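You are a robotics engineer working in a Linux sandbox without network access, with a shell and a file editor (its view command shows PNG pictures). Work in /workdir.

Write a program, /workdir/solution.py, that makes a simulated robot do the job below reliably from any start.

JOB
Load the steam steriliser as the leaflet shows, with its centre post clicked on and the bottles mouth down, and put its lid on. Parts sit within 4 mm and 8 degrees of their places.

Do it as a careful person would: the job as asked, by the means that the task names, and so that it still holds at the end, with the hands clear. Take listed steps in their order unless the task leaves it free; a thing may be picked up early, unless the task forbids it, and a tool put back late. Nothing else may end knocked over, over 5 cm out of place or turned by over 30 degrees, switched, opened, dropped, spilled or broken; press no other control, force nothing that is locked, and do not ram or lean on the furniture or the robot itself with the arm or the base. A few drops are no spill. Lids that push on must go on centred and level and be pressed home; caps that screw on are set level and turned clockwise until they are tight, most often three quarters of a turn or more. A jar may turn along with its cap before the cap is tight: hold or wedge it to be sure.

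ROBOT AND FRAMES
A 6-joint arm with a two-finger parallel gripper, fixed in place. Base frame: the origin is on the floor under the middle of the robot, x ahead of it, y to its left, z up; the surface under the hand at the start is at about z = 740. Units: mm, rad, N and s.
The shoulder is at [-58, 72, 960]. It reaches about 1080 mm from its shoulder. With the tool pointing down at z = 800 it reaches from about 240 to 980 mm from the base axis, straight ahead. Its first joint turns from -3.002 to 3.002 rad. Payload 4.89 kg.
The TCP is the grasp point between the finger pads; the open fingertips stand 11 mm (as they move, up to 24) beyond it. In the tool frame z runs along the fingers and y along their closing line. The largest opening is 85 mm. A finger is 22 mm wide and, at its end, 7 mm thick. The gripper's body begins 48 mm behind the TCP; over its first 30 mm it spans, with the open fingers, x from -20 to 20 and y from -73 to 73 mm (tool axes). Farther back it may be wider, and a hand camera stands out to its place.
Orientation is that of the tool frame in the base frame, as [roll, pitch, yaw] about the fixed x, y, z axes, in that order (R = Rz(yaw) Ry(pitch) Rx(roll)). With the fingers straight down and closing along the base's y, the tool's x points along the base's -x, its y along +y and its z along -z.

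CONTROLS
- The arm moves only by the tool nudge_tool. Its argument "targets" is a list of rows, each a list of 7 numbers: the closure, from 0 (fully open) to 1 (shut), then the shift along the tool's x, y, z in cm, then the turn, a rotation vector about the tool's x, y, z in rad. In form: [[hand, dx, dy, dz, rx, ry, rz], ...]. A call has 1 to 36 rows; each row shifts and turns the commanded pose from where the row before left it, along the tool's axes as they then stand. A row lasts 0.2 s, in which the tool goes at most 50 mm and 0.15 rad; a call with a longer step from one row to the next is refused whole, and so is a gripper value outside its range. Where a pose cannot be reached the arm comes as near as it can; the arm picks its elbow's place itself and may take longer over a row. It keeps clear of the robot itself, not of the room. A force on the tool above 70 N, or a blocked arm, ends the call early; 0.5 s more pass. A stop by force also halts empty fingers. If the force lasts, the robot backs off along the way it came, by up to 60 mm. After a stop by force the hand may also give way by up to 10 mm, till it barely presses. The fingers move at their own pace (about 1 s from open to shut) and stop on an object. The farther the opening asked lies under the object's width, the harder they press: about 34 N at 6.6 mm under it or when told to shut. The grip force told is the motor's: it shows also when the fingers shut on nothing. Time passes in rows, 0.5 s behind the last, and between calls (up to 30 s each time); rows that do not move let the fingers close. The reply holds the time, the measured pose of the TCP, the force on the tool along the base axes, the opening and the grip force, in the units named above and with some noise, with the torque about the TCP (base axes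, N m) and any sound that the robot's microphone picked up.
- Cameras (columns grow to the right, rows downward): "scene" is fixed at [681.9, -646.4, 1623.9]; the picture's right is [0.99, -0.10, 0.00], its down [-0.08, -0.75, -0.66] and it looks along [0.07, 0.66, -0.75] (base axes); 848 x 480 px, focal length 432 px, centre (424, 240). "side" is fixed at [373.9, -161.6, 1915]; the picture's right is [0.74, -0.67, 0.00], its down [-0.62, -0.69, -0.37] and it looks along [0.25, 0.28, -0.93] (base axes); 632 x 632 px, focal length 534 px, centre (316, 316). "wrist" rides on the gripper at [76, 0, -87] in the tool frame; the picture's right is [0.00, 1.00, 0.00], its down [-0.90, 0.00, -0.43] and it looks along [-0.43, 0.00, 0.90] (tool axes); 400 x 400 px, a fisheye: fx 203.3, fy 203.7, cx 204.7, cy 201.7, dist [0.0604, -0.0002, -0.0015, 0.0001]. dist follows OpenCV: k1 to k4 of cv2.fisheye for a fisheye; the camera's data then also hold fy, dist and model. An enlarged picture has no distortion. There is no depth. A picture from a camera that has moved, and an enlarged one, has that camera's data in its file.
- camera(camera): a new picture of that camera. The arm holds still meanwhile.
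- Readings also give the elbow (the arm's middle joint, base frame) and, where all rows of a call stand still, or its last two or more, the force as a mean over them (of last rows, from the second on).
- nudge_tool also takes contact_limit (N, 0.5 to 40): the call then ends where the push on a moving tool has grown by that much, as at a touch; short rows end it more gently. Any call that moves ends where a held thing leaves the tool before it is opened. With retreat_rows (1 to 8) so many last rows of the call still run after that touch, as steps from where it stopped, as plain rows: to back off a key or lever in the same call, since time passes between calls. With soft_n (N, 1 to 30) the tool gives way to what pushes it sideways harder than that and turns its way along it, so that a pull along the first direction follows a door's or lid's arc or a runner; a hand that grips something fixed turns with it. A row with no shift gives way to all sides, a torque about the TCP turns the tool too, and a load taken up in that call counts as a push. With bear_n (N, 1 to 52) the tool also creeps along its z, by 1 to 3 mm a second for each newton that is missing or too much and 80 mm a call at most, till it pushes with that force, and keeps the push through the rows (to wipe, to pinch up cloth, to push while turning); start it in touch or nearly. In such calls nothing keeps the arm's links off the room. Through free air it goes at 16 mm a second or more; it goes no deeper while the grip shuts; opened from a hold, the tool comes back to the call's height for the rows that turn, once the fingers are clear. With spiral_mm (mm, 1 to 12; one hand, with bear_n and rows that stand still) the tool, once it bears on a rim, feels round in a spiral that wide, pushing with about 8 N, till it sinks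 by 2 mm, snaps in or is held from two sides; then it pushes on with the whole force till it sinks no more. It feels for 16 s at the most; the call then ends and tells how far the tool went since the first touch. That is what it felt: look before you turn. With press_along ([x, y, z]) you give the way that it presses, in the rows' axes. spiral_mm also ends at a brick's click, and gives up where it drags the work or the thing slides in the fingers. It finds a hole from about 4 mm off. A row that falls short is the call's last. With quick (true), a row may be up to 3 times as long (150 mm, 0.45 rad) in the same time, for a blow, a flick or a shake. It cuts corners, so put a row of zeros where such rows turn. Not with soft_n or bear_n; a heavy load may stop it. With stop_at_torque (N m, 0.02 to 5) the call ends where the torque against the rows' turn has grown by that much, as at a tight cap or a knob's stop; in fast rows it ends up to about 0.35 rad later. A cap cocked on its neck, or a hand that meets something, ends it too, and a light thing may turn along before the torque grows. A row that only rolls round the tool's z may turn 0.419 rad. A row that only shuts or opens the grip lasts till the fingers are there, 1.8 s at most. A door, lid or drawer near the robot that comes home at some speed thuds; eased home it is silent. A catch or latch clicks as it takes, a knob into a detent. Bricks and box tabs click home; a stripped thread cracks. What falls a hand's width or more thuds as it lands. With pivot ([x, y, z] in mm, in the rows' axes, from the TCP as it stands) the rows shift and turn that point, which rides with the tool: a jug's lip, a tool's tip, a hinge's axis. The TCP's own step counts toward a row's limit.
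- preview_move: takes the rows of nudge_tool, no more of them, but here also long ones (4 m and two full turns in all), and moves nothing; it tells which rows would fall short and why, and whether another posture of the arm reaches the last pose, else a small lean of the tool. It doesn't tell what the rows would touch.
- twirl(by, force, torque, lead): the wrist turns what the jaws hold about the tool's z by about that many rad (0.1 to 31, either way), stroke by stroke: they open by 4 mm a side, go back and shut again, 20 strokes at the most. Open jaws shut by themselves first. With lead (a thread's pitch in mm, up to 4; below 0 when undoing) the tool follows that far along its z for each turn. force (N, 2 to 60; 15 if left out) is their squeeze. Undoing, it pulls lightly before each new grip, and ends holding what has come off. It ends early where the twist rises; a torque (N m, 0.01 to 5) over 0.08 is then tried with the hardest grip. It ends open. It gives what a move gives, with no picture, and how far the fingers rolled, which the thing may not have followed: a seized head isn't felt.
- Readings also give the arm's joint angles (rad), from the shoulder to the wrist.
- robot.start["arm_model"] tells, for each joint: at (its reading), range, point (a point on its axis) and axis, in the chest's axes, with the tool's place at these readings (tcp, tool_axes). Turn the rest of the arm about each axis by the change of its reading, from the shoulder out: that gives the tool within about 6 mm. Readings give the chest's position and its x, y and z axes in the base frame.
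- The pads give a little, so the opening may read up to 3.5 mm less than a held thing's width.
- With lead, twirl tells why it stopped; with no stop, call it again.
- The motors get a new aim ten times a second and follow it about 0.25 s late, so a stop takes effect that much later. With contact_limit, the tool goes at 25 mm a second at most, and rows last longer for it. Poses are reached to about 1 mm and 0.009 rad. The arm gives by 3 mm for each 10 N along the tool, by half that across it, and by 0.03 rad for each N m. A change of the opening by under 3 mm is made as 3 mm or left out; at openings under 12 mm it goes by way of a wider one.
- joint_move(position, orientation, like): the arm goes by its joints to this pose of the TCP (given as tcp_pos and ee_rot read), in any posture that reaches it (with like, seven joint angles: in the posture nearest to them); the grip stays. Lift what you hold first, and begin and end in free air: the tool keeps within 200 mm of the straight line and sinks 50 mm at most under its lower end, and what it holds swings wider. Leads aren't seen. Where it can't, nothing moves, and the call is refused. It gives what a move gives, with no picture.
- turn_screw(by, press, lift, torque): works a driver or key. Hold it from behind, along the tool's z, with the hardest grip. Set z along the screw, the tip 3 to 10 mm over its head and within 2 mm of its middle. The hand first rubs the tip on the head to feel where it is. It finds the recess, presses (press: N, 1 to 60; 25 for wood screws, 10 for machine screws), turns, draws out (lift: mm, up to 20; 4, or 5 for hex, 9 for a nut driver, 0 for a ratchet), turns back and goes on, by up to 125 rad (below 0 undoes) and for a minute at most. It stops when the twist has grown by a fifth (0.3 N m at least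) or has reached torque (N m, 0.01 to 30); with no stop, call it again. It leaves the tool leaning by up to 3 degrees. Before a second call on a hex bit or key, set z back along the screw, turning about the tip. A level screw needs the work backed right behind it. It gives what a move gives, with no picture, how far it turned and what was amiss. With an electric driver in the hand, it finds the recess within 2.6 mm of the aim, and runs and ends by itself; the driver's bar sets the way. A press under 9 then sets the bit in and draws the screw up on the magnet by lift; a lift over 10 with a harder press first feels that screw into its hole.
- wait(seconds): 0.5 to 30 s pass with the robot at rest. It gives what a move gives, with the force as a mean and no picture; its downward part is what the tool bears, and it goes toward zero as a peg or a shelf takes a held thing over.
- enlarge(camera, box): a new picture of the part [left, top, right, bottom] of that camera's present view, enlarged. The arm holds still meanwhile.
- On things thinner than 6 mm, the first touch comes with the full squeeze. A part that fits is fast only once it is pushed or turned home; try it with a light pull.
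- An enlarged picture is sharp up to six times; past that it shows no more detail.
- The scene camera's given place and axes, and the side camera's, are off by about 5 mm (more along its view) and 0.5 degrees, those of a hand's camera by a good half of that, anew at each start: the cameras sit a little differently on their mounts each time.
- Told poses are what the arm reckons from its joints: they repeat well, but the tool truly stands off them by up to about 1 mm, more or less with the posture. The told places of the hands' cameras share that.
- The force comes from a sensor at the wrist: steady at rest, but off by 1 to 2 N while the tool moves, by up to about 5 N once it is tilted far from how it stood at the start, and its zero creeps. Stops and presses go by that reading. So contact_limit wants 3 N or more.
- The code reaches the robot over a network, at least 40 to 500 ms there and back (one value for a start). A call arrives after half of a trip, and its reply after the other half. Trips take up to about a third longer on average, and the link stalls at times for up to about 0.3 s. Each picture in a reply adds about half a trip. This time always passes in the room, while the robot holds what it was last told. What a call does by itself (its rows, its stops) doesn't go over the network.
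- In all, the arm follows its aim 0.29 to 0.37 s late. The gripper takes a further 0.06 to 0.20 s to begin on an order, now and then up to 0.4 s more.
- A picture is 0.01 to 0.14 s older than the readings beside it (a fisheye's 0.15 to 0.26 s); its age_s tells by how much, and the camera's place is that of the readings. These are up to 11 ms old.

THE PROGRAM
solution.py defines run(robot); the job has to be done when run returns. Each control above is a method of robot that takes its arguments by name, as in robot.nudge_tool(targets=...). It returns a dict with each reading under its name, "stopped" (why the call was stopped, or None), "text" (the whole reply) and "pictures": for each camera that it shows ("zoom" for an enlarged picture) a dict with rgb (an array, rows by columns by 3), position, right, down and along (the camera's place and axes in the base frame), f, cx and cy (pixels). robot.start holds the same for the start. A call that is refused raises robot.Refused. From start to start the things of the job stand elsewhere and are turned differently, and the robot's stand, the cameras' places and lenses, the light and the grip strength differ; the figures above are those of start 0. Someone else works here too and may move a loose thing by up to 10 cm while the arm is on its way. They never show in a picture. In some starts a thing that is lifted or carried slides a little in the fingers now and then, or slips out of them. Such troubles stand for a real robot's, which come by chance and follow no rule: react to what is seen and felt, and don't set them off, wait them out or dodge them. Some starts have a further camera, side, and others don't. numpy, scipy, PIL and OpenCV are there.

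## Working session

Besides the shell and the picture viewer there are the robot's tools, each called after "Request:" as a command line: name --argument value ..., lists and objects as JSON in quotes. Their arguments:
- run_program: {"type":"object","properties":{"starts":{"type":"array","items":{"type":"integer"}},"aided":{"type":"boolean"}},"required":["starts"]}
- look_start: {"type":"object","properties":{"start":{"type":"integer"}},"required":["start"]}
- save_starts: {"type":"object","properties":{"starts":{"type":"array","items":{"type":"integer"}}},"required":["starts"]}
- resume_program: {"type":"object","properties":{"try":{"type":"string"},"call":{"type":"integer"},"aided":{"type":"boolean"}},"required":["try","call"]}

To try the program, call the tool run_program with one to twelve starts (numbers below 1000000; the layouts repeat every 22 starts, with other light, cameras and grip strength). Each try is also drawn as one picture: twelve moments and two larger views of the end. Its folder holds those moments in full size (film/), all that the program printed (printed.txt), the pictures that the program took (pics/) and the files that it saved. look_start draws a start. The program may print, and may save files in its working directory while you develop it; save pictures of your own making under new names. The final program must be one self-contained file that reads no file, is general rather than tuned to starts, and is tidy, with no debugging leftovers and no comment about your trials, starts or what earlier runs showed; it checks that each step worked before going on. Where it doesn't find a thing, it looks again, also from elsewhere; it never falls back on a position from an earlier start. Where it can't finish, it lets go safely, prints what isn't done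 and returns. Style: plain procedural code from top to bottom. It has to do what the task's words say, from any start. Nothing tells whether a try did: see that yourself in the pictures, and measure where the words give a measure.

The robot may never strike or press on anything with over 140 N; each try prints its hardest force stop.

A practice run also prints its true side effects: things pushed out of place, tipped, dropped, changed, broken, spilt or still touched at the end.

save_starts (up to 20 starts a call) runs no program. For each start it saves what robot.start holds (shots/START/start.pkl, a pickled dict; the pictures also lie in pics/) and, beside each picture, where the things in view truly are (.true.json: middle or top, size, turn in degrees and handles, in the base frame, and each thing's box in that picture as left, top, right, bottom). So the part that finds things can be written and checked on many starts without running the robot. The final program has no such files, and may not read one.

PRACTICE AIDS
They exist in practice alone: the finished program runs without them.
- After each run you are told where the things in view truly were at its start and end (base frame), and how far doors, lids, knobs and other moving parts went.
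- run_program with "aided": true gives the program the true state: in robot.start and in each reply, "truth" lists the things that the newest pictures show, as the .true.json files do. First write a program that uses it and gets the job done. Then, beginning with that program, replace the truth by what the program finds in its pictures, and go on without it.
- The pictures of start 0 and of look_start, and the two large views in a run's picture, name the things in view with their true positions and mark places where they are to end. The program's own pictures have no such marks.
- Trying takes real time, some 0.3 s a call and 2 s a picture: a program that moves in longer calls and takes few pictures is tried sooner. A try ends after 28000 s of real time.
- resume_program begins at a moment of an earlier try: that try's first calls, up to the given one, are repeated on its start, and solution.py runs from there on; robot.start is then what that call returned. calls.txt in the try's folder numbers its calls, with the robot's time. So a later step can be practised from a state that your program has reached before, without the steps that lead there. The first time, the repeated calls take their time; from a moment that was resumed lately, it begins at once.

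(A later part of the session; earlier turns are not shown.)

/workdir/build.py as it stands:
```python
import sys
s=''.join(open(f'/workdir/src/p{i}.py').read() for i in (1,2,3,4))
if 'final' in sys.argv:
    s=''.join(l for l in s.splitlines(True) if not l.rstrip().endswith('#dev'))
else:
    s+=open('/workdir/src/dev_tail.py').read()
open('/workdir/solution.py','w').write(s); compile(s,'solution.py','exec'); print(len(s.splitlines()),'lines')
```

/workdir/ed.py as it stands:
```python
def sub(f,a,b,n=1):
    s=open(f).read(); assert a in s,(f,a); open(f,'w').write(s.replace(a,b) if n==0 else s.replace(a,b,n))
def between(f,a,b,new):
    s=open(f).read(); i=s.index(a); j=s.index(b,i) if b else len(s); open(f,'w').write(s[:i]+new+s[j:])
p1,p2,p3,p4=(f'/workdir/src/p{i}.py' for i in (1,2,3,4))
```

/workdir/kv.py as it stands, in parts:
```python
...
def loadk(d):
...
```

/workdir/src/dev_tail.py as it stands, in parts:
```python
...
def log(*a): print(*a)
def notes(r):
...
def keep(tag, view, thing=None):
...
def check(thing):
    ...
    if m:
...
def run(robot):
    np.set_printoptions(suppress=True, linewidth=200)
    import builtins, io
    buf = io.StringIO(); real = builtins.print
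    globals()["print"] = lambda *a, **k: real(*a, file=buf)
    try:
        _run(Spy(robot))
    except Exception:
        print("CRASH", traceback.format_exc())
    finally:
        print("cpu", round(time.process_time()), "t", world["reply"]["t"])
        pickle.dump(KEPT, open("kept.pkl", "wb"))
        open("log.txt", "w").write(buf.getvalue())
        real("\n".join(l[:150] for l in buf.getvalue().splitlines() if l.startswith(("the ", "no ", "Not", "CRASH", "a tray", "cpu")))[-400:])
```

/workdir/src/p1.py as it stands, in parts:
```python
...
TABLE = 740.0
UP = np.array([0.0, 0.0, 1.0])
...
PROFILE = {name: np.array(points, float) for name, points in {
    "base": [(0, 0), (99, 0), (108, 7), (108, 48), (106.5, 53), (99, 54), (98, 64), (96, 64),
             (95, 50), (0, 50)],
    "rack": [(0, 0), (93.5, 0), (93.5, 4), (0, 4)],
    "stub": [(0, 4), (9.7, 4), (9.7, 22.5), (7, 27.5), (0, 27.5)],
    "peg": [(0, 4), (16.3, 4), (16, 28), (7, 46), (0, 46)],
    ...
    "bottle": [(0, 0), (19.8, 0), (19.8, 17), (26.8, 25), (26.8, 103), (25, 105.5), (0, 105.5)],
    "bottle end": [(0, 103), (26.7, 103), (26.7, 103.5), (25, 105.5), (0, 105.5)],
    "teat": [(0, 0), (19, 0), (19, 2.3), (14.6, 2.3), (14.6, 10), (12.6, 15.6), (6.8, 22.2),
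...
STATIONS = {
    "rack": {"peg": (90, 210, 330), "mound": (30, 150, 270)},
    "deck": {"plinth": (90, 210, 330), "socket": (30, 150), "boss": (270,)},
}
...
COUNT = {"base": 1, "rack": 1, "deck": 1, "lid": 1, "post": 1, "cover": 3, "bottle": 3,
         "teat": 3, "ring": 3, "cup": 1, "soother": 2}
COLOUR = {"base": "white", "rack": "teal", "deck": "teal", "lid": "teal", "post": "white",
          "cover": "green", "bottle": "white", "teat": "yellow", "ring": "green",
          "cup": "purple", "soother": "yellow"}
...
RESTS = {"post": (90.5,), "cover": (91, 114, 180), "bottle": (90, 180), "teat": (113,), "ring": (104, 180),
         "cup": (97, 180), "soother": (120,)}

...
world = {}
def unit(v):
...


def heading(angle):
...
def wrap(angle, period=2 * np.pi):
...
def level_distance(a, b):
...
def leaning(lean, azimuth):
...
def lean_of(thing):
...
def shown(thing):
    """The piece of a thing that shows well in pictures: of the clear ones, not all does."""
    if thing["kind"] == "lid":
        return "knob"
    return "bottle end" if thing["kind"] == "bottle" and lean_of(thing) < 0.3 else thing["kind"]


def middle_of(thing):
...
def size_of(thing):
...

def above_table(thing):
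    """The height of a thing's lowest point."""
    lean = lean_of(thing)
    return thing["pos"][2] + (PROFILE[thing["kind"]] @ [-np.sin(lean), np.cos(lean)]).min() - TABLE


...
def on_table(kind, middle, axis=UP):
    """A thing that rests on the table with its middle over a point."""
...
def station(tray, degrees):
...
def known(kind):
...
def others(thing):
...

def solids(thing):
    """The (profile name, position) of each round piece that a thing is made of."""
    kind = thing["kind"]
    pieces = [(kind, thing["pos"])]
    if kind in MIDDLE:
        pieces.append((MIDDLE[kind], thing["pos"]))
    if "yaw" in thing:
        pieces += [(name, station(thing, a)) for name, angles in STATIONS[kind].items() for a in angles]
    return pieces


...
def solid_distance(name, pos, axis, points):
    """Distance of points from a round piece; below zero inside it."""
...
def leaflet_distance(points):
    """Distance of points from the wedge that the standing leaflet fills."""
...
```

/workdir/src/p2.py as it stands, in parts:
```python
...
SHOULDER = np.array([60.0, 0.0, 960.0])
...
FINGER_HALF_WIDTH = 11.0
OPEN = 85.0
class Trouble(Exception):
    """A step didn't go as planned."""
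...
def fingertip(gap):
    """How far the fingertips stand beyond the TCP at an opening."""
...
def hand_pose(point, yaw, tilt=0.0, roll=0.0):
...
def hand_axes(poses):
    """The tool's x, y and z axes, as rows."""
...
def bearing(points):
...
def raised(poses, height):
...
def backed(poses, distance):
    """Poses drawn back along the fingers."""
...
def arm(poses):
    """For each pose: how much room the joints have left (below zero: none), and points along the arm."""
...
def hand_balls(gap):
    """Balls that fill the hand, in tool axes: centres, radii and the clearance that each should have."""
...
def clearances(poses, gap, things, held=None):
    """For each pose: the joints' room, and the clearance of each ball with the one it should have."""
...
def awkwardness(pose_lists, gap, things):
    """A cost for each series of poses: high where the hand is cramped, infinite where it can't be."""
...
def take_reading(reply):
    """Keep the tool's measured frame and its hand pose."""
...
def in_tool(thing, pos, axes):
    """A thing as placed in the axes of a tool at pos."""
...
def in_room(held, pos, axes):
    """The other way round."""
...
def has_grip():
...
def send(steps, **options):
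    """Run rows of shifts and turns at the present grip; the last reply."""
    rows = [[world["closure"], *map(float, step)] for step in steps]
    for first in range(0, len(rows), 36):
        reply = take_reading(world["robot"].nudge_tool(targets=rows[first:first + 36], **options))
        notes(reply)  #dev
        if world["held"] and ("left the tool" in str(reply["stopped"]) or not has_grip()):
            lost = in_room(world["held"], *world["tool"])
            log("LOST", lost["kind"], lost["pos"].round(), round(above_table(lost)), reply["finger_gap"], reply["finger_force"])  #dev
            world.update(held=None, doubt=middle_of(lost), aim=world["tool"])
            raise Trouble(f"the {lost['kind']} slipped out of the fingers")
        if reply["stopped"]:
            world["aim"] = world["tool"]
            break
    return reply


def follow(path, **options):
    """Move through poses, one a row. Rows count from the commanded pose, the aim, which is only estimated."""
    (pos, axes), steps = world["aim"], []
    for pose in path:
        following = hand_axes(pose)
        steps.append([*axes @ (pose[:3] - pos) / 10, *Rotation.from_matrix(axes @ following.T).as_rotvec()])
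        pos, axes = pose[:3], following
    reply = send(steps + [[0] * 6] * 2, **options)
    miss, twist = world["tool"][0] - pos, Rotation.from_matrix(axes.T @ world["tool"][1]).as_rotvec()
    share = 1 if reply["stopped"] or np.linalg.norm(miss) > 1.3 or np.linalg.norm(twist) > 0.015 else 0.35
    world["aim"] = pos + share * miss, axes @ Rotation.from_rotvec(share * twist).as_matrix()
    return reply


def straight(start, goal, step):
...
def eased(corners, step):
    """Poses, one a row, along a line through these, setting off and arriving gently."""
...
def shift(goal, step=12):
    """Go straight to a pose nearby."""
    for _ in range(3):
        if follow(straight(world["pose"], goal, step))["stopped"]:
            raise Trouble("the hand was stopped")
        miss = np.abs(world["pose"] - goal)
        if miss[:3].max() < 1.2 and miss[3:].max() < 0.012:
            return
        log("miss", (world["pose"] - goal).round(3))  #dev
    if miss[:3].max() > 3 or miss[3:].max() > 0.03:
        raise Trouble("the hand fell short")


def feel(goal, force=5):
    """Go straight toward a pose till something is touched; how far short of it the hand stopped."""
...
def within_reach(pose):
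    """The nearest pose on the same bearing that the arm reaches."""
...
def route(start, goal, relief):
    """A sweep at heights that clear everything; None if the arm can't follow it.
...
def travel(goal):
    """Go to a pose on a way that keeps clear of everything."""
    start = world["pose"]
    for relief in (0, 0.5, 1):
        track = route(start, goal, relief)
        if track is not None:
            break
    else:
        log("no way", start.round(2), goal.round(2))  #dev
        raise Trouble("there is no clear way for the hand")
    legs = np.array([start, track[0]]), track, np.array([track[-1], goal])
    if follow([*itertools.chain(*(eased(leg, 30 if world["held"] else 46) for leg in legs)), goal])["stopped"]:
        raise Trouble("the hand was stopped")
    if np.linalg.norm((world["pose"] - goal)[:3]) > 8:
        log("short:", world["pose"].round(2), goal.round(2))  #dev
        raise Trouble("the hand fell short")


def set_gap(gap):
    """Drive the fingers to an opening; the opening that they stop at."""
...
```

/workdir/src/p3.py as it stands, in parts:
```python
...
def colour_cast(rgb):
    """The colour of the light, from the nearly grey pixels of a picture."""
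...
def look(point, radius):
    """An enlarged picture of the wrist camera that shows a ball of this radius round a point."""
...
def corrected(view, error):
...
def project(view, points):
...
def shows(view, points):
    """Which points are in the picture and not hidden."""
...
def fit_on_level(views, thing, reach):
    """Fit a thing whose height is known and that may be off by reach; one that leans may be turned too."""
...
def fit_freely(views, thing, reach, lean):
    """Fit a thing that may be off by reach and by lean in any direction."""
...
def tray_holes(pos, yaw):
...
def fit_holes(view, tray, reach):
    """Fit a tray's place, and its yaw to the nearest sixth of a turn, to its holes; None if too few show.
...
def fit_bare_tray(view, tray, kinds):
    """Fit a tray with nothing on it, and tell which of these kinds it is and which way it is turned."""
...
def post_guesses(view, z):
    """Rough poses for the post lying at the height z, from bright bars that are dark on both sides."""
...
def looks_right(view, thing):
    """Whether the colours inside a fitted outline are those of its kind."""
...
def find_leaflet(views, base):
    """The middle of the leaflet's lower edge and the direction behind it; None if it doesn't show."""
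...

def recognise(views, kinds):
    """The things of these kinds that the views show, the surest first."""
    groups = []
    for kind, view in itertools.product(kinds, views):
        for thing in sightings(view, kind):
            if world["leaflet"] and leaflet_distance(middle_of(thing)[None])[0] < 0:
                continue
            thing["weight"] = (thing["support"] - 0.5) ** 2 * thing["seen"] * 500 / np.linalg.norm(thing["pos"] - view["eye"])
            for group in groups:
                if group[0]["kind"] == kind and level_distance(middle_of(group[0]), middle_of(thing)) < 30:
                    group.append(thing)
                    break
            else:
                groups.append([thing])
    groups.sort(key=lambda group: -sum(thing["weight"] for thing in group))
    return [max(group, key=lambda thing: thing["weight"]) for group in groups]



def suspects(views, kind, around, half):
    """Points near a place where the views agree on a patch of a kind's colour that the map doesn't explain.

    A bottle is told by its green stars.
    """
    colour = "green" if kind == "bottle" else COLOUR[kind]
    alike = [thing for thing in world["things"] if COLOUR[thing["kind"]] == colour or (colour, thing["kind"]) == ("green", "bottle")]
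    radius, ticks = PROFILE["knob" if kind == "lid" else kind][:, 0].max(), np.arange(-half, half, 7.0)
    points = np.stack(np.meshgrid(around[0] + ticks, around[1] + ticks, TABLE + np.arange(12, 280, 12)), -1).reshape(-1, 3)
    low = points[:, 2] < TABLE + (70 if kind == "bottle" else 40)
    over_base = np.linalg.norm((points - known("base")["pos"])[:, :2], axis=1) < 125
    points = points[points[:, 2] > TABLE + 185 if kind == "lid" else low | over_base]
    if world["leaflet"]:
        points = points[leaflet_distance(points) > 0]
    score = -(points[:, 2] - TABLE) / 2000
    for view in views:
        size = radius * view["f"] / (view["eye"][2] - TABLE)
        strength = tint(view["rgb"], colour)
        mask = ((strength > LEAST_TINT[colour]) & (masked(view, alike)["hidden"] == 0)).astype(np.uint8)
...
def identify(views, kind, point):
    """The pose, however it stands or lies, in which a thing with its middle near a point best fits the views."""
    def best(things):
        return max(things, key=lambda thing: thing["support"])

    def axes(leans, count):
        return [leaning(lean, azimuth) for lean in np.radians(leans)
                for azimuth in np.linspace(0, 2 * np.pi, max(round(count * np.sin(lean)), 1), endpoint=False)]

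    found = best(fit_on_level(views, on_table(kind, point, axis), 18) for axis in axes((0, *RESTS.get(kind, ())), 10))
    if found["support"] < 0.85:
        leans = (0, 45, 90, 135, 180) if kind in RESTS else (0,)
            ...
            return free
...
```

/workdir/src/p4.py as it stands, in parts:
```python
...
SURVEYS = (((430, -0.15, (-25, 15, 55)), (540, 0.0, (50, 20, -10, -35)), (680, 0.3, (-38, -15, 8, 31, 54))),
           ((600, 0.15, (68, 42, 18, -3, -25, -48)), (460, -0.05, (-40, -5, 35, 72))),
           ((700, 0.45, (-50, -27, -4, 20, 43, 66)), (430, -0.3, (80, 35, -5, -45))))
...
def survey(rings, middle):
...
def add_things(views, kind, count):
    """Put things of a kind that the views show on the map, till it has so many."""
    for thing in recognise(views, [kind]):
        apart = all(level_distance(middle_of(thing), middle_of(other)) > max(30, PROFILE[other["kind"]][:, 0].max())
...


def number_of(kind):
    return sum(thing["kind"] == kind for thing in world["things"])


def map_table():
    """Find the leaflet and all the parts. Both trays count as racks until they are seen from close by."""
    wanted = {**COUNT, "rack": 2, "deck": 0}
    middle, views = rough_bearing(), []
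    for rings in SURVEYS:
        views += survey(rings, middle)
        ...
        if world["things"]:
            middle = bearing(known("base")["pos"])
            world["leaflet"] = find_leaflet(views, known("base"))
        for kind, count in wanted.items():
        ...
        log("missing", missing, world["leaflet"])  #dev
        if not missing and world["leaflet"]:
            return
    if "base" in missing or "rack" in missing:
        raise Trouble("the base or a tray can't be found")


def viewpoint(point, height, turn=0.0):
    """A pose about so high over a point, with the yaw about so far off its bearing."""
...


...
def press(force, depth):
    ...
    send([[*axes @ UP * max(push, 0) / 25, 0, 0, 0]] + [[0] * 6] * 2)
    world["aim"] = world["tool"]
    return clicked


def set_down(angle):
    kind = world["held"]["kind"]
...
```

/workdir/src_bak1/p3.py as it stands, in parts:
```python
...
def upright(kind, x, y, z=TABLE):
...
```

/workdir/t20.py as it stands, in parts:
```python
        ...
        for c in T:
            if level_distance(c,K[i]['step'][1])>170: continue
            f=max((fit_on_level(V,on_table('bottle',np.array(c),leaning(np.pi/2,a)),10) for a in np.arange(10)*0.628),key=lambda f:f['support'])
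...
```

```bash
cd /workdir && python3 - <<'E'
from ed import *
sub(p1,'''    "bottle end":''','''    "bottle side": [(0, 0), (18.6, 0), (18.6, 17), (25, 23), (25, 102.5), (23.5, 104.8), (0, 104.8)],
    "bottle end":''')
sub(p1,'''    if thing["kind"] == "lid":
        return "knob"
    return "bottle end" if thing["kind"] == "bottle" and lean_of(thing) < 0.3 else thing["kind"]''','''    if thing["kind"] == "bottle":
        return "bottle end" if lean_of(thing) < 0.3 else "bottle side"
    return "knob" if thing["kind"] == "lid" else thing["kind"]''')
sub(p1,'"soother": (120,)}','"soother": (117,)}')
sub(p1,'''def above_table(thing):''','''def spread(thing):
    """How far a thing reaches out from its middle, on the level."""
    profile = PROFILE[thing["kind"]]
    return np.hypot(profile[:, 0].max(), np.sin(lean_of(thing)) * profile[-1, 1] / 2)


def above_table(thing):''')
sub(p1,'''def solids(thing):''','''def number_of(kind):
    return sum(thing["kind"] == kind for thing in world["things"])


def loose(kind):
    return [thing for thing in world["things"] if thing["kind"] == kind and "placed" not in thing]


def solids(thing):''')
sub(p2,'''        notes(reply)  #dev
''','''        notes(reply)  #dev
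        world["clicked"] |= "snap" in reply["text"] or "click" in reply["text"]
''')
sub(p2,'''            world["aim"] = world["tool"]
            break''','''            world["aim"] = world["tool"]
            if "contact_limit" not in options:
                world["doubt"] = world["pose"][:3]
                raise Trouble("the hand ran into something")
            break''')
sub(p2,'''        if follow(straight(world["pose"], goal, step))["stopped"]:
            raise Trouble("the hand was stopped")
''','''        follow(straight(world["pose"], goal, step))
''')
sub(p2,'''    if follow([*itertools.chain(*(eased(leg, 30 if world["held"] else 46) for leg in legs)), goal])["stopped"]:
        raise Trouble("the hand was stopped")
''','''    follow([*itertools.chain(*(eased(leg, 30 if world["held"] else 46) for leg in legs)), goal])
''')
sub(p2,'''axes @ Rotation.from_rotvec(share * twist).as_matrix()
    return reply
''','''axes @ Rotation.from_rotvec(share * twist).as_matrix()
''')
sub(p3,'(points - known("base")["pos"])[:, :2]','(points - world["centre"])[:, :2]')
sub(p3,'''    found = best(fit_on_level(views, on_table(kind, point, axis), 18) for axis in axes((0, *RESTS.get(kind, ())), 10))
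''','''    found = best(fit_on_level(views, on_table(kind, point, axis), 18) for axis in axes((0, *RESTS.get(kind, ())), 14))
''')
open(p3,'a').write('''

def refit(views, thing):
    return fit_on_level(views, thing, 12) if above_table(thing) < 2 else fit_freely(views, thing, 8, 0)


def is_new(thing):
    return all(np.linalg.norm(middle_of(thing) - middle_of(other)) > 0.8 * size_of(other)
               for other in world["things"] if other["kind"] == thing["kind"])


def leads(views, kind, around, half):
    """Points at which the views may show a thing of this kind that isn't on the map."""
    points = [] if kind in ("post", "base") else suspects(views, kind, around, half)
    if COLOUR[kind] == "white":
        points += [middle_of(thing) for thing in recognise(views, kind) if is_new(thing)][:2]
    return points


def rediscover(views, kind, around):
    """A thing of this kind that views from several sides show and the map lacks; None if there is none."""
    fits = (identify(views, kind, point) for point in leads(views, kind, around, 260))
    if kind == "post":
        fits = itertools.chain(fits, (fit_freely(views, fit_freely(views, fit_on_level(views[:1], guess, 15), 14, 0.35), 5, 0.1)
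                                      for z in (75, 100) for guess in post_guesses(views[0], TABLE + z)
                                      if level_distance(middle_of(guess), world["centre"]) < 130))
    best = None
    for found in fits:
        showing = [view for view in views if shows(view, middle_of(found)[None])[0]]
        log("   fit", kind, middle_of(found).round(), round(np.degrees(lean_of(found))), round(above_table(found)), round(found["support"], 2), [int(looks_right(view, found)) for view in showing])  #dev
        if found["support"] > (best["support"] if best else 0.55) and is_new(found):
            if sum(looks_right(view, found) for view in showing) >= 2:
                best = found
                if best["support"] > 0.7:
                    break
    return best
''')
sub(p3,'''def recognise(views, kinds):
    """The things of these kinds that the views show, the surest first."""
    groups = []
    for kind, view in itertools.product(kinds, views):''','''def recognise(views, kind):
    """The things of a kind that the views show, the surest first."""
    groups = []
    for view in views:''')
sub(p3,'if group[0]["kind"] == kind and level_distance','if level_distance')

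sub(p4,'recognise(views, [kind])','recognise(views, kind)')
between(p4,'def number_of(kind):','def map_table','')
sub(p4,'''            middle = bearing(known("base")["pos"])
            world["leaflet"] = find_leaflet(views, known("base"))''','''            world.update(centre=known("base")["pos"], leaflet=find_leaflet(views, known("base")))
            middle = bearing(world["centre"])''')
between(p4,'def viewpoint(',None,'''def viewpoint(point, height, turn=0.0, back=0.0):
    """A pose about so high over a point and so far back from it, with the yaw about so far off its bearing."""
    yaws = bearing(point) + np.linspace(-2.6, 2.6, 27)
    poses = np.array([within_reach(hand_pose(point + (height + more) * UP - back * heading(yaw), yaw, back / 450))
                      for more in (0, 50, 100, 160) for yaw in yaws])
    cost = awkwardness([poses], world["reply"]["finger_gap"], world["things"])
    return poses[np.argmin(10 * cost + np.abs(poses[:, 3] - bearing(point) - turn) + poses[:, 2] / 60)]


def inspect_tray(tray, kinds):
    """Tell from close by which of these kinds a tray is, where exactly, and how it is turned; whether that worked."""
    for height, turn in ((130, 0.0), (180, 1.5), (110, -1.5)):
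        travel(viewpoint(tray["pos"], height, turn))
        view = look(tray["pos"], 125)
        found = fit_bare_tray(view, tray, kinds)
        keep("tray", view, found)  #dev
        if found:
            tray.update(found)
            return True
    return False


def calibrate(tray):
    """Find how the wrist camera sits on its mount, from a tray's holes as seen from all sides; whether that worked."""
    shots = []
    for height, turn in ((130, 0.0), (200, -0.8), (100, -2.3), (110, 2.3), (220, 1.2)):
        travel(viewpoint(tray["pos"], height, turn))
        view = look(tray["pos"], 115)
        found = fit_holes(view, tray, 25)
        keep("calibration", view, found)  #dev
        if found and len(found["holes"][0]) > 8:
            shots.append((view, *found["holes"]))
            tray = found
    if len(shots) < 4:
        return False

    def misfit(values):
        holes = tray_holes(np.r_[values[6:8], TABLE], values[8])
        errors = [project(corrected(view, values[:6]), holes[index]) - pixels for view, index, pixels in shots]
        return np.r_[np.concatenate(errors).ravel(), values[:3] / 0.02, values[3:6] / 10]

    fit = least_squares(misfit, np.r_[np.zeros(6), tray["pos"][:2], tray["yaw"]], loss="soft_l1", f_scale=0.5)
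    log("calibration", fit.x.round(4), np.percentile(np.abs(fit.fun), (50, 85)).round(2), [len(s[1]) for s in shots])  #dev
    if np.percentile(np.abs(fit.fun), 85) > 1.0:
        return False
    world["mount error"] = fit.x[:6]
    for thing in world["things"]:
        thing.update(fit_on_level([corrected(thing["view"], fit.x[:6])], thing, 10))
    return True


def take_stock():
    """Map the table, calibrate the wrist camera, and tell the rack from the deck."""
    for _ in range(3):
        map_table()
        trays = sorted(loose("rack"), key=lambda tray: abs(level_distance(tray["pos"], SHOULDER) - 520))
        if len(trays) == 2 and number_of("base") and (world["mount error"].any() or any(map(calibrate, trays))):
            if all(inspect_tray(tray, STATIONS) for tray in trays) and number_of("deck") == 1:
                world["spots"] = [thing["pos"] for thing in loose("bottle")] + [
                    tray["pos"] + 50 * side for tray in trays for side in (0, *heading(np.arange(6) * np.pi / 3))]
                return
    raise Trouble("the base and its trays can't be made out")


def search(place):
    """Look at a place from three sides and bring the map up to date round it; the views."""
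    over_base = level_distance(place, world["centre"]) < 125
    top = max([TABLE + 20] + [middle_of(thing)[2] for thing in world["things"] if over_base and "placed" in thing])
    place, views = np.r_[place[:2], top], []
    set_gap(OPEN)
    for turn in (0, 1.9, -1.9):
        travel(viewpoint(place, 250, turn, 90))
        views.append(look(place, 190))
        keep("search", views[-1])  #dev
    for thing in [thing for kind in COUNT for thing in loose(kind) if level_distance(middle_of(thing), place) < 150]:
        found = refit(views, thing)
        log("   refit", thing["kind"], (found["pos"] - thing["pos"]).round(1), round(found["support"], 2), round(found["seen"], 2))  #dev
        if found["support"] > 0.55:
            thing.update(found)
        elif found["seen"] > 0.6:
            world["things"] = others(thing)
    for kind, count in COUNT.items():
        while number_of(kind) < count:
            found = rediscover(views, kind, place)
            if not found:
                break
            world["things"].append(found)
            log("found", kind, middle_of(found).round(), round(np.degrees(lean_of(found))), round(above_table(found)))  #dev
            check(found)  #dev
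    return views


def find_again(kind):
    """Search where the map is in doubt, and then all over the table till no part of this kind is missing."""
    searched = [] if world["doubt"] is None else [world["doubt"]]
    views = search(world["doubt"]) if searched else []
    world["doubt"] = None
    for rings in ((), *SURVEYS):
        for sought in ("base", kind):
            if number_of(sought) < COUNT[sought]:
                views = survey(rings, bearing(world["centre"])) or views
                for point in leads(views, sought, world["centre"], 800)[:3] if views else []:
                    if number_of(sought) < COUNT[sought] and all(level_distance(point, place) > 50 for place in searched):
                        searched.append(point)
                        search(point)


# ---------------------------------------------------------------- choosing grips

# How high on a standing part the fingertips grip, and how wide it is there
GRIP = {"rack": (8, 19.4), "deck": (8.5, 26), "lid": (187, 33.2), "post": (60, 22), "cover": (8, 53.4),
        "bottle": (72, 53.6), "teat": (4, 29.2), "ring": (2.5, 53), "cup": (8, 35.3), "soother": (13.5, 23)}
# The same for the middle of the pads on a fallen part, which leans by more than FALLEN
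FALLEN_GRIP = {"post": (68, 22), "cover": (14, 53.4), "bottle": (62, 53.6), "teat": (4, 38), "ring": (8, 53),
               "cup": (6, 38.8), "soother": (12, 42)}
FALLEN, UPRIGHT = 0.7, 0.12
THIN = ("cover", "bottle", "teat", "cup")  # these are squeezed by 8 mm, the others with full force
# What a part goes on, how high on it, and from how much higher it is lowered
SEAT = {"rack": ("base", 50, 34), "post": ("rack", 4, 42), "cover": ("rack", 4, 32), "bottle": ("rack", 4, 62),
        "deck": ("rack", 116, 62), "teat": ("deck", 18.5, 34), "ring": ("deck", 4, 70), "cup": ("deck", 4, 34),
        "soother": ("deck", 4, 28), "lid": ("base", 52, 195)}
APPROACH = 65.0
MARGIN = 13.0  # by which the fingers open wider than a part


def hold_of(thing):
    return FALLEN_GRIP[thing["kind"]] if lean_of(thing) > FALLEN and thing["kind"] in RESTS else GRIP[thing["kind"]]


def grip_pose(thing, yaw, tilt, roll, offset):
    """The pose in which the pads lie on both sides of a thing's axis, so far along it from the usual place."""
    height, width = hold_of(thing)
    pose = hand_pose(np.zeros(3), yaw, tilt, roll)
    axes = hand_axes(pose)
    anchor = thing["pos"] + thing["axis"] * (height + offset)
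    if lean_of(thing) < FALLEN:
        sine, _, cosine = -axes @ thing["axis"]
        across, depth = 5.5 * np.clip(sine / 0.4, -1, 1), 3 + 3 * abs(sine)
        anchor += thing["axis"] * (FINGER_HALF_WIDTH * abs(sine) - across * sine + depth * cosine)
    else:
        corner = np.abs(axes[:2, 2]) @ [FINGER_HALF_WIDTH, width / 2 + 13]
        across, depth = 0.0, np.clip((anchor[2] - TABLE - 2.5 - corner) / -axes[2, 2], 3, 11)
    pose[:3] = anchor - [across, 0, fingertip(width) - depth] @ axes
    return pose


def as_held(thing, pos, axes):
    """A thing as the fingers of a tool at pos will hold it; they centre it."""
    held = in_tool(thing, pos, axes)
    return {**held, "pos": held["pos"] * [1, 0, 1], "axis": unit(held["axis"] * [1, 0, 1]), "width": hold_of(thing)[1]}


def upright_tilt(held):
    """The tilt of the hand at which the held thing is upright."""
    return np.arctan2(-held["axis"][0], -held["axis"][2])


def seat_of(kind, angle):
    carrier, height, _ = SEAT[kind]
    return (known(carrier)["pos"] if angle is None else station(known(carrier), angle)) + height * UP


def seating_pose(held, seat, yaw):
    """The pose that stands the held thing upright on a seat."""
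    pose = hand_pose(seat, yaw, upright_tilt(held))
    pose[:3] -= held["pos"] @ hand_axes(pose)
    return pose


def best_seating(held, seat, things):
    """The roomiest way to set the held thing on a seat: cost and pose."""
    kind, ahead = held["kind"], bearing(seat)
    yaws = ahead + np.radians(np.arange(-195, 196, 7.5))
    if kind == "deck":
        turn = known("rack")["yaw"] - in_room(held, seat, hand_axes(seating_pose(held, seat, 0.0)))["yaw"]
        yaws = ahead + wrap(turn - ahead, 2 * np.pi / 3) + np.arange(-1, 2) * 2 * np.pi / 3
    poses = np.array([seating_pose(held, seat, yaw) for yaw in yaws])
    stops = [poses, raised(poses, 20), raised(poses, SEAT[kind][2]), backed(poses, 30), backed(poses, APPROACH)]
    cost = awkwardness(stops, held["width"] + 10, things) + 0.05 * np.abs(yaws - ahead)
    return cost.min(), poses[cost.argmin()]


def resting_pose(held, spot, yaw, lean):
    """The pose that brings the held thing down over a spot at a lean, till it or a finger nearly touches the table."""
    pose = hand_pose(np.zeros(3), yaw, upright_tilt(held) - np.sign(upright_tilt(held)) * lean)
    axes = hand_axes(pose)
    pose[:3] = on_table(held["kind"], spot, held["axis"] @ axes)["pos"] - held["pos"] @ axes
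    pose[2] = max(pose[2], TABLE + 3.5 + np.abs(axes[::2, 2]) @ [FINGER_HALF_WIDTH, fingertip(held["width"])])
    return pose


def best_rest(held, things):
    """The roomiest way to put the held thing on the table, so that it will stand if that can be: cost and pose."""
    kind, profile = held["kind"], PROFILE[held["kind"]]
    rights_itself = 0.8 * np.arctan(2 * profile[1, 0] / profile[-1, 1]) if kind in RESTS else 0.1
    leans = [] if kind == "post" else [(lean, 2 * lean) for lean in np.arange(0, rights_itself, 0.12)]
    if kind in RESTS and kind != "ring":
        leans.append((np.radians(RESTS[kind][0]), 0 if kind == "post" else 6))
    spots = np.array(world["spots"])
    free = np.min([np.linalg.norm((spots - middle_of(thing))[:, :2], axis=1) - spread(thing) for thing in things], 0)
    if world["leaflet"]:
        free = np.minimum(free, leaflet_distance(spots))
    free -= spread({"kind": kind, "axis": leaning(leans[-1][0], 0.0)})
    ways = [(i, turn) for i in np.argsort(-free)[:5] if free[i] > 8 for turn in np.radians(np.arange(-180, 181, 30))]
    best = (np.inf, None)
    for lean, price in leans:
        if ways and price < best[0]:
            poses = np.array([resting_pose(held, spots[i], bearing(spots[i]) + turn, lean) for i, turn in ways])
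            cost = awkwardness([poses, raised(poses, 25), backed(poses, 30), backed(poses, APPROACH)], held["width"] + 10, things)
            cost += [price + 20 / free[i] + 0.1 * abs(turn) + abs(np.sin(turn)) * (lean > 1.5) for i, turn in ways]
            if cost.min() < best[0]:
                best = (cost.min(), poses[cost.argmin()])
    return best


def grip_choices(thing):
    """Ways to grip a thing, the plainest first: cost, yaws, and the tilt, roll and offset."""
    ahead, lean = bearing(thing["pos"]), lean_of(thing)
    any_yaw = ahead + np.radians(np.arange(-195, 196, 15))
    if lean < UPRIGHT:
        return [(3 * size, any_yaw, (tilt, 0, 0)) for size in np.arange(0, 1.25, 0.15) for tilt in {size, -size}]
    azimuth = ahead + wrap(np.arctan2(*thing["axis"][1::-1]) - ahead)
    rolls = (0, -0.2, 0.2, -0.4, 0.4) if abs(lean - np.pi / 2) < 0.05 else (0,)
    offsets = (0, -19, 19) if thing["kind"] in ("post", "bottle") else (0,)
    choices = []
    for side, tilt, roll, offset in itertools.product((1, -1), np.arange(-1.35, 1, 0.15), rolls, offsets):
        yaws = any_yaw if lean > np.pi - UPRIGHT else azimuth + np.pi * np.array((-2, 0, 2) if side > 0 else (-1, 1))
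        price = 1.2 * (tilt + side * lean / 2) ** 2 + 4 * abs(roll) + abs(offset) / 40
        choices.append((price, yaws, (tilt, roll, offset)))
    return sorted(choices, key=lambda choice: choice[0])


def closes_well(thing, pose):
    """Whether the fingers close on the intended place of a thing, and on nothing wider."""
    centres, radii, _ = hand_balls(hold_of(thing)[1])
    return (solid_distance(thing["kind"], thing["pos"], thing["axis"], pose[:3] + centres @ hand_axes(pose)) - radii).min() > -2


def best_grip(thing, seat):
    """The grip that is roomiest here and at the seat, or without one on the table: cost, and yaw, tilt, roll, offset."""
    best = (np.inf, None)
    for price, yaws, rest in grip_choices(thing):
        if price >= best[0]:
            break
        poses = np.array([grip_pose(thing, yaw, *rest) for yaw in yaws])
        if not closes_well(thing, poses[0]):
            continue
        stops = [poses, backed(poses, 30), backed(poses, APPROACH), raised(poses, 30)]
        cost = awkwardness(stops, hold_of(thing)[1] + MARGIN, world["things"])
        cost += price + 0.05 * np.abs(yaws - bearing(thing["pos"]))
        for failed in world["failed grips"]:
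            alike = (hand_axes(poses) * hand_axes(failed)).sum(2)[:, 1:].prod(1) ** 8
            cost += 4 * alike * (np.linalg.norm((poses - failed)[:, :3], axis=1) < 20)
        total, pose = cost.min(), poses[cost.argmin()]
        if total < best[0]:
            held = as_held(thing, pose[:3], hand_axes(pose))
            total += (best_rest(held, others(thing)) if seat is None else best_seating(held, seat, others(thing)))[0]
        if total < best[0]:
            best = (total, (pose[3], *rest))
    return best


# ---------------------------------------------------------------- picking up and setting down

def sight(thing, reach):
    """A thing fitted to a fresh picture; None if it isn't within reach of its place."""
    view = look(middle_of(thing), size_of(thing) + 2 * reach + 5)
    if "yaw" in thing:
        found = fit_holes(view, thing, reach)
        keep("sight", view, found)  #dev
        return found
    found = fit_on_level([view], thing, reach)
    keep("sight", view, found)  #dev
    log("  sight", thing["kind"], (found["pos"] - thing["pos"]).round(1), round(found["support"], 2), round(found["seen"], 2))  #dev
    return found if found["support"] > 0.55 and found["seen"] > 0.3 else None


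def pick_up(thing, grip, just_seen):
    kind, width = thing["kind"], hold_of(thing)[1]
    set_gap(width + MARGIN)
    travel(backed(grip_pose(thing, *grip), APPROACH))
    found = sight(thing, 8) or just_seen and thing
    if not found:
        world.update(things=others(thing), doubt=middle_of(thing))
        raise Trouble(f"the {kind} isn't where it was")
    turn = wrap(np.arctan2(*found["axis"][1::-1]) - np.arctan2(*thing["axis"][1::-1])) if abs(thing["axis"][2]) < 0.98 else 0
    thing.update(found)
    check(thing)  #dev
    pose = grip_pose(thing, grip[0] + turn, *grip[1:])
    shift(backed(pose, APPROACH - 15))
    gripped = feel(pose) < 2.5
    if gripped:
        shift(pose)
        gripped = width - 10 < set_gap(width - (8 if kind in THIN else 20)) < width + 4 and has_grip()
    log("  gripped", kind, gripped, world["reply"]["finger_gap"], world["reply"]["finger_force"], (world["pose"] - pose)[:3].round(1))  #dev
    if not gripped:
        world["failed grips"].append(pose)
        world["doubt"] = middle_of(thing)
        set_gap(width + MARGIN)
        shift(backed(pose, APPROACH))
        raise Trouble(f"the fingers didn't get hold of the {kind}")
    world.update(held=as_held(thing, *world["tool"]), things=others(thing), clicked=False)
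    shift(raised(pose, 30 if above_table(thing) < 20 else SEAT[kind][2]), 6)


def let_go():
    """Open the fingers and draw them back; the thing as it was left."""
    thing = in_room(world["held"], *world["tool"])
    world.update(held=None, things=world["things"] + [thing])
    set_gap(thing["width"] + 10)
    shift(backed(world["pose"], APPROACH), 8)
    return thing


def put_aside():
    """Put the held thing down at a roomy place on the table."""
    cost, pose = best_rest(world["held"], world["things"])
    if pose is None:
        raise Trouble(f"there is no room to put the {world['held']['kind']} down")
    log("  aside", round(cost, 1), pose.round(2), round(np.degrees(lean_of(in_room(world["held"], pose[:3], hand_axes(pose))))))  #dev
    travel(raised(pose, 25))
    feel(raised(pose, -2))
    thing = let_go()
    thing.update(on_table(thing["kind"], middle_of(thing), thing["axis"] if lean_of(thing) > 1.5 else UP))


def press(force, depth):
    """Push down up to a force, by so much at most or till something clicks, and ease off; the push reached."""
    start, rest, down = world["pose"][2], send([[0] * 6] * 3)["mean force"][2], world["tool"][1] @ -UP
    for _ in range(30):
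        push = send([[*0.2 * down, 0, 0, 0]] + [[0] * 6] * 3)["mean force"][2] - rest
        log("   press", round(world["pose"][2] - start, 1), round(push, 1))  #dev
        if world["clicked"] or push > force or start - world["pose"][2] > depth:
            break
    send([[*-max(push, 0) / 25 * down, 0, 0, 0]] + [[0] * 6] * 2)
    world["aim"] = world["tool"]
    return push


def set_down(angle):
    """Lower the held thing onto its seat by touch, let go, and look at it."""
    kind = world["held"]["kind"]
    carrier, lift = known(SEAT[kind][0]), SEAT[kind][2]
    yaw = best_seating(world["held"], seat_of(kind, angle), world["things"])[1][3]
    travel(raised(seating_pose(world["held"], seat_of(kind, angle), yaw), lift))
    if "yaw" in carrier and kind != "deck":
        view = look(carrier["pos"], 110)
        found = fit_holes(view, carrier, 8)
        keep("carrier", view, found)  #dev
        log("  carrier", found and ((found["pos"] - carrier["pos"]).round(1), round(wrap(found["yaw"] - carrier["yaw"]), 3), len(found["holes"][0])))  #dev
        carrier.update(found or {})
    seat = seat_of(kind, angle)
    pose = seating_pose(world["held"], seat, yaw)
    shift(raised(pose, lift - 6))
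    feel(raised(pose, -5))
    log("  short", (world["pose"] - pose).round(2))  #dev
    if kind in ("post", "lid"):
        world["clicked"] &= kind == "post"
        press(20, world["pose"][2] - pose[2] + 4)
    high = world["pose"][2] - pose[2]
    if high > 18:
        shift(raised(pose, lift))
        raise Trouble(f"the {kind} doesn't go down onto its place")
    thing = let_go()
    thing.update(pos=np.r_[thing["pos"][:2], seat[2]], axis=UP)
    if kind == "post":
        thing["pos"] = seat
        return
    found = sight(thing, 5)
    thing.update(found or {})
    log("  placed", kind, round(high, 1), (thing["pos"] - seat).round(1))  #dev
    check(thing)  #dev
    if not found or abs(high) > 3 or not is_seated(thing, seat):
        world["doubt"] = middle_of(thing)


def is_seated(thing, seat):
    if thing["kind"] in STATIONS and "yaw" not in thing:
        return False
    if thing["kind"] == "deck" and abs(wrap(thing["yaw"] - known("rack")["yaw"], 2 * np.pi / 3)) > 0.09:
        return False
    return level_distance(thing["pos"], seat) < 3.5 and abs(thing["pos"][2] - seat[2]) < 2.5 and lean_of(thing) < UPRIGHT


def latch(post):
    """Press on the post's tip, unless it has clicked on already; whether it is home."""
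    if world["clicked"]:
        return True
    set_gap(0)
    top = hand_pose(post["pos"] + (PROFILE["post"][-1, 1] + fingertip(0)) * UP, bearing(post["pos"]))
    travel(raised(top, 30))
    feel(raised(top, -5))
    push = press(40, world["pose"][2] - top[2] + 6)
    home = world["clicked"] or (push > 40 and abs(world["pose"][2] - top[2]) < 3)
    shift(raised(top, 30))
    return home


def inspect_base():
    base = known("base")
    travel(viewpoint(base["pos"] + 76 * heading(bearing(base["pos"])), 260))
    found = sight(base, 8)
    if not found:
        world["doubt"] = base["pos"]
        raise Trouble("the base isn't where it was")
    base.update(found)
    world["centre"] = base["pos"]
    check(base)  #dev


def move_part(kind, angle, just_seen):
    """Take the handiest loose part of a kind to its seat, or else to a place on the table from which that can be done."""
    seat = seat_of(kind, angle)
    ready = [thing for thing in loose(kind) if kind == "post" or lean_of(thing) < UPRIGHT and (kind not in STATIONS or "yaw" in thing)]
    cost, grip, thing = min([(*best_grip(thing, seat), thing) for thing in ready], key=lambda plan: plan[0],
                            default=(np.inf, None, None))
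    direct = grip is not None and (kind != "post" or cost < 3 or "width" in thing)
    if not direct:
        cost, grip, thing = min([(*best_grip(thing, None), thing) for thing in loose(kind)], key=lambda plan: plan[0])
    log(kind, angle, "direct" if direct else "aside", round(cost, 1), grip is not None and np.round(grip, 2), world["reply"]["t"])  #dev
    if grip is None:
        world["doubt"] = middle_of(thing)
        raise Trouble(f"the fingers have no room round the {kind}")
    pick_up(thing, grip, just_seen)
    if direct:
        set_down(angle)
    else:
        put_aside()


def load(kind, angle):
    """Get a part of this kind onto its seat, mending what goes wrong on the way."""
    for _ in range(12):
        try:
            if world["held"]:
                put_aside()
            unsure = world["doubt"] is not None or not loose(kind)
            if unsure:
                find_again(kind)
            if not loose(kind) or not number_of("base"):
                break
            for thing in loose(kind):
                if kind in STATIONS and (unsure or "yaw" not in thing) and lean_of(thing) < UPRIGHT:
                    inspect_tray(thing, [kind])
                if is_seated(thing, seat_of(kind, angle)):
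                    if kind == "post" and not latch(thing):
                        world.update(things=others(thing), doubt=middle_of(thing))
                        raise Trouble("the post didn't click on")
                    thing["placed"] = known("base")["placed"] = True
                    return
            if kind == "rack":
                inspect_base()
            move_part(kind, angle, unsure)
        except Trouble as trouble:
            print(f"{trouble}; trying again")
    raise Trouble(f"the {kind} can't be " + ("got onto its place" if loose(kind) else "found"))


def withdraw():
    """Put down what is still held, and take the hand clear."""
    try:
        if world["held"]:
            put_aside()
        travel(within_reach(raised(world["pose"], 60)))
    except Trouble as trouble:
        print(trouble)
        if world["held"]:
            feel(raised(world["pose"], -above_table(in_room(world["held"], *world["tool"]))))
            let_go()


STEPS = ([("rack", None), ("post", None)] + [("cover", angle) for angle in STATIONS["rack"]["mound"]]
         + [("bottle", angle) for angle in STATIONS["rack"]["peg"]] + [("deck", None)]
         + [(kind, angle) for kind in ("teat", "ring") for angle in STATIONS["deck"]["plinth"]]
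         + [("cup", angle) for angle in STATIONS["deck"]["boss"]]
         + [("soother", angle) for angle in STATIONS["deck"]["socket"]] + [("lid", None)])


def begin(robot):
    lens = robot.start["pictures"]["wrist"]
    world.update({"robot": robot, "lens": lens, "cast": colour_cast(lens["rgb"]), "mount error": np.zeros(6), "closure": 0.0,
                  "held": None, "things": [], "leaflet": None, "doubt": None, "clicked": False, "failed grips": []})
    take_reading(robot.start)
    pos, axes = world["aim"] = world["tool"]
    world["mount"] = axes @ (lens["position"] - pos), np.array([lens["right"], lens["down"], lens["along"]]) @ axes.T


def run(robot):
    begin(robot)
    steps = list(STEPS)
    try:
        take_stock()
        while steps:
            load(*steps[0])
            steps.pop(0)
        print("The steriliser is loaded and its lid is on.")
    except Trouble as trouble:
        print(f"Giving up: {trouble}. Not done:", ", ".join(kind for kind, _ in steps))
    withdraw()
''')
sub(p4,'''        if not missing and world["leaflet"]:
            return
    if "base" in missing or "rack" in missing:
        raise Trouble("the base or a tray can't be found")
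''','''        if not missing and world["leaflet"]:
            return
''')
sub('src/dev_tail.py','("the ", "no ", "Not", "CRASH", "a tray", "cpu")','("the", "The", "Giving", "CRASH", "cpu")')
E
python3 build.py; cat > t21.py <<'E'
# offline test of routes from recorded states
import sys,glob,time
args=sys.argv[1:]; sys.argv=['x']
exec(open('kv.py').read().split("if __name__")[0])
def topose(tool,ahead):
    pos,axes=tool; yaw=ahead+wrap(np.arctan2(-axes[1,0],axes[1,1])-ahead)
    return hand_pose(pos,yaw,np.arctan2(axes[2]@heading(yaw),-axes[0]@heading(yaw)),np.arcsin(axes[1,2]))
for s in eval(args[0]):
    K=[k for k in loadk(f'runs/010_start{s}') if k['tag'] in('held','sight')]
    out=[]
    for a,b in zip(K,K[1:]):
        if a['tag']!=b['tag']: continue
        world.update(things=a['things'],held=a['held'],leaflet=a['leaflet'],reply={'finger_gap':b['gap']})
        A,B=topose(a['tool'],bearing(a['tool'][0])),topose(b['tool'],bearing(b['tool'][0]))
        t0=time.time()
        for relief in (0,0.5,1):
            tr=route(A,B,relief)
            if tr is not None: break
        if tr is None: out.append(f"NONE {a['tag']} {A.round(1)} {B.round(1)} {arm(np.array([A,B]))[0]}"); continue
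        legs=np.array([A,tr[0]]),tr,np.array([tr[-1],B]); P=np.array([*itertools.chain(*(eased(l,30 if a['held'] else 46) for l in legs)),B])
        room,clear,wanted=clearances(np.r_[[A],P],b['gap'],world['things'],a['held'])
        sl=(clear-np.minimum(wanted,np.minimum(clear[0],clear[-1]))).min()
        if a['held']:
            hs=[above_table(in_room(a['held'],p[:3],hand_axes(p))) for p in P]
            out.append('%s r%.1f n%d sl%.0f room%.2f h %s %.1fs'%(a['held']['kind'],relief,len(P),sl,room.min(),np.round(hs[::max(len(P)//7,1)]).astype(int),time.time()-t0))
        elif sl<-2 or relief or room.min()<0: out.append('empty r%.1f n%d sl%.0f room%.2f'%(relief,len(P),sl,room.min()))
    print(s,*out,sep='\n  ')
E
python3 t21.py "[3,4]"
```

```text
1667 lines
3
  NONE sight [ 738.7  190.6 1000.5    0.3   -0.     0. ] [352.5 264.9 836.6   0.7   0.   -0. ] [2.53600007 3.23566887]
  rack r0.0 n22 sl0 room2.99 h [30 28 28 88 88 88 83 79] 0.4s
  NONE sight [666.6 170.4 885.9   0.3  -0.    0. ] [768.9 354.  830.5   0.3  -0.3   0. ] [4.43134189 0.6888707 ]
  post r0.0 n24 sl0 room1.08 h [ 29  36  79 108 130 116 105  94] 0.3s
  cover r0.0 n61 sl-1 room2.78 h [ 37  97  66 126  68 120 171 129] 0.4s
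  NONE sight [729.9 192.2 894.1  -2.    0.2   0. ] [380.  492.  834.3   1.    0.1   0. ] [2.90522078 5.86172837]
  cover r0.0 n30 sl0 room5.24 h [ 30  30  79 138 118  87  90  81] 0.3s
  cover r0.0 n29 sl0 room4.47 h [ 31  71 133 230 217 187 122  80] 0.2s
  NONE sight [643.  105.1 887.4   1.2   0.2  -0. ] [586.2 465.4 896.1   0.7  -0.    0. ] [5.19741107 3.21821155]
  bottle r0.0 n20 sl1 room3.35 h [ 29  28  28  28  28  76 105 123 117 112] 0.2s
  NONE sight [687.5 228.1 951.2   0.3  -0.    0. ] [460.9 627.1 897.9   1.    0.    0. ] [3.45492493 2.54685762]
  bottle r0.0 n46 sl1 room2.66 h [ 29  27  34 134  43 135 171 137] 0.7s
  bottle r0.0 n36 sl2 room2.75 h [ 30  28  73 184 244 208 174 112] 0.5s
  NONE sight [705.  125.7 951.   -0.1   0.    0. ] [796.2 -89.7 836.9  -0.1  -0.   -0. ] [3.63957265 2.79876634]
  deck r0.0 n26 sl9 room2.90 h [ 29  27  61 127 184 228 232 222 221] 0.3s
  teat r0.0 n23 sl1 room3.32 h [ 37  52  92 158 220 232 225 213] 0.3s
  NONE sight [ 686.7  229.6 1016.4    0.4    0.    -0. ] [534.8 -14.7 832.1  -0.    0.   -0. ] [3.01229549 4.56763319]
  teat r0.0 n19 sl0 room4.58 h [ 31  33  48  92 143 194 209 224 214 212] 0.2s
  teat r0.0 n20 sl0 room3.43 h [ 35  71  93 103 133 171 200 217 220 212] 0.2s
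  NONE sight [ 706.7  125.5 1017.6    0.2    0.    -0. ] [859.2  70.9 827.5   0.1  -0.   -0. ] [3.13578934 1.80900098]
  ring r0.0 n23 sl3 room1.92 h [ 31  48  96 164 205 238 250 236] 0.3s
  NONE sight [687.2 229.2 997.7   1.    0.    0. ] [ 871.6 -288.5  828.    -0.3    0.     0. ] [3.14977554 0.83531436]
  ring r0.0 n40 sl1 room0.92 h [ 30  25  25  25 107 221 235 243] 0.5s
  NONE sight [606.2 160.7 996.8   0.3   0.   -0. ] [858.9 205.8 828.1  -0.3   0.    0. ] [4.61308847 1.46219965]
  ring r0.0 n22 sl0 room1.44 h [ 37  61  92 138 204 241 242 235] 0.2s
  NONE sight [707.1 125.3 997.9  -0.6  -0.    0. ] [628.6 613.7 836.2   0.8   0.   -0. ] [3.26192092 1.2355957 ]
  cup r0.0 n39 sl2 room1.31 h [ 30  30  30  30 151 246 234 205] 0.5s
  NONE sight [ 646.2  115.4 1004.     0.1   -0.     0. ] [802.  257.6 842.7  -2.5   0.2   0. ] [4.13169381 1.2323229 ]
  soother r0.0 n41 sl1 room1.25 h [ 36  61 133 201 201 201 213 207 194] 0.4s
  NONE sight [ 715.5  179.9 1011.9    0.3    0.2    0. ] [956.9 128.7 840.5   0.1   0.3  -0. ] [3.51124961 1.26302232]
  soother r0.0 n30 sl0 room0.97 h [ 30  40  90 151 223 249 216 193] 0.4s
  NONE sight [ 606.3  209.  1010.3    0.4    0.3   -0. ] [1030.6   -8.9  988.9   -0.     0.9   -0. ] [5.22331088 1.58131819]
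  lid r0.0 n35 sl7 room0.71 h [ 30  30  30 114 226 246 245] 1.8s
4
  NONE sight [770.2 227.  999.1   0.3  -0.    0. ] [439.6 307.5 836.5   0.7   0.    0. ] [1.92390889 4.80463887]
  rack r0.0 n19 sl1 room3.92 h [31 43 63 87 87 87 87 87 81 80] 0.3s
  NONE sight [700.7 205.2 887.7   0.3  -0.   -0. ] [600.2 344.9 831.5   0.8  -0.3  -0.4] [3.73373668 3.25194064]
  post r0.0 n26 sl-0 room3.17 h [ 34  44  71  85  94 111 110 101  92] 0.3s
  NONE sight [623.2 180.  885.5   0.3   1.3  -0. ] [452.4 629.  833.5   1.    0.1  -0. ] [2.66646497 3.42955192]
  cover r0.0 n48 sl0 room2.66 h [ 30  30 117 135  52 126  90  93] 0.5s
  NONE sight [731.3 268.  888.   -2.    0.1   0. ] [323.5 433.4 834.4   1.    0.2   0. ] [2.4708124  4.50955206]
  cover r0.0 n27 sl0 room4.74 h [ 30  30  30  30  30  68 102 102  81] 0.3s
  empty r0.0 n54 sl18 room-1.05
  cover r0.0 n50 sl0 room2.56 h [ 30  30  30  56 205 220 179  80] 0.6s
  NONE sight [740.9 148.3 887.8   2.2   0.1  -0. ] [719.7 427.7 898.1   0.6   0.    0. ] [3.07360372 1.85715396]
  bottle r0.0 n15 sl2 room1.95 h [ 30  28  37  82 115 124 114 112] 0.3s
  NONE sight [666.6 256.  951.   -0.1  -0.   -0. ] [528.1 516.4 896.8   0.8   0.    0. ] [3.59928518 3.31722806]
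  bottle r0.0 n40 sl1 room2.90 h [ 29  27  63 104 183 237 193 158] 0.5s
  NONE sight [673.9 150.7 952.    0.2   0.    0. ] [595.7 584.8 897.3   0.8  -0.   -0. ] [4.02225376 1.72699168]
  bottle r0.0 n34 sl1 room1.84 h [ 30  28  28  28  99 130 182 149 111] 0.5s
  NONE sight [761.4 209.9 950.6   0.3  -0.    0. ] [855.7 -56.9 836.5  -0.1  -0.   -0. ] [2.44111897 1.87428599]
  deck r0.0 n25 sl8 room1.98 h [ 30  28  46 109 181 232 232 220 221] 0.3s
  NONE sight [ 700.1  205.4 1002.2    0.2    0.     0. ] [575.9 407.2 831.7   0.7  -0.   -0. ] [3.04869022 4.23024705]
  teat r0.0 n24 sl0 room3.55 h [ 30  33  80 149 217 224 224 214] 0.3s
  teat r0.0 n24 sl0 room2.30 h [ 38  61  91 150 219 249 225 214] 0.3s
  NONE sight [ 762.6  210.  1016.     0.3   -0.    -0. ] [674.4   6.4 831.5   0.    0.    0. ] [1.98649243 4.95214394]
  teat r0.0 n24 sl0 room3.30 h [ 32  56 109 178 244 249 231 213] 0.3s
  NONE sight [ 664.7  254.5 1023.6    0.4    0.    -0. ] [915.5 130.  828.    0.1   0.1  -0. ] [3.12819405 1.37507514]
  ring r0.0 n24 sl2 room1.25 h [ 30  36  85 142 204 215 252 237] 0.3s
  NONE sight [671.4 142.2 996.9   0.9   0.2  -0. ] [ 940.4 -228.9  826.9   -0.2    0.3    0. ] [4.26053678 1.2413813 ]
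  ring r0.0 n36 sl2 room0.89 h [ 30  35  35  35 120 209 250 234] 0.4s
  NONE sight [743.1 209.  996.8   0.3   0.3  -0. ] [1021.  -144.7  811.5   -0.1    0.8   -0. ] [3.71761036 1.43384229]
  ring r0.0 n49 sl4 room0.63 h [ 35  82 169 173 169 250 250] 0.5s
  NONE sight [615.6 234.6 983.1   0.4   0.8  -0. ] [838.6 306.8 836.3  -0.4  -0.1  -0. ] [3.94549076 0.75582726]
  cup r0.0 n17 sl0 room0.76 h [ 38  78  89 114 157 203 208 202 200] 0.2s
  NONE sight [ 735.5  263.3 1005.3    0.1   -0.2    0. ] [892.3 222.7 843.    1.8   0.1  -0. ] [1.56877315 0.77875138]
  soother r0.0 n30 sl2 room0.86 h [ 30  44 101 188 249 237 216 194] 0.4s
  NONE sight [ 630.5  194.1 1011.8    0.3    0.2   -0. ] [984.4 170.7 837.2   0.7   0.5   0. ] [4.66091131 0.99856797]
  soother r0.0 n23 sl2 room0.59 h [ 31  43  55 120 171 212 208 194] 0.3s
  NONE sight [ 705.8  149.3 1006.5    0.2    0.4   -0. ] [1048.1   24.9  981.     0.     1.     0. ] [5.10202366 1.500822  ]
  lid r0.0 n34 sl8 room0.56 h [ 30  32  32  61 165 248 248 247 241] 1.6s
```

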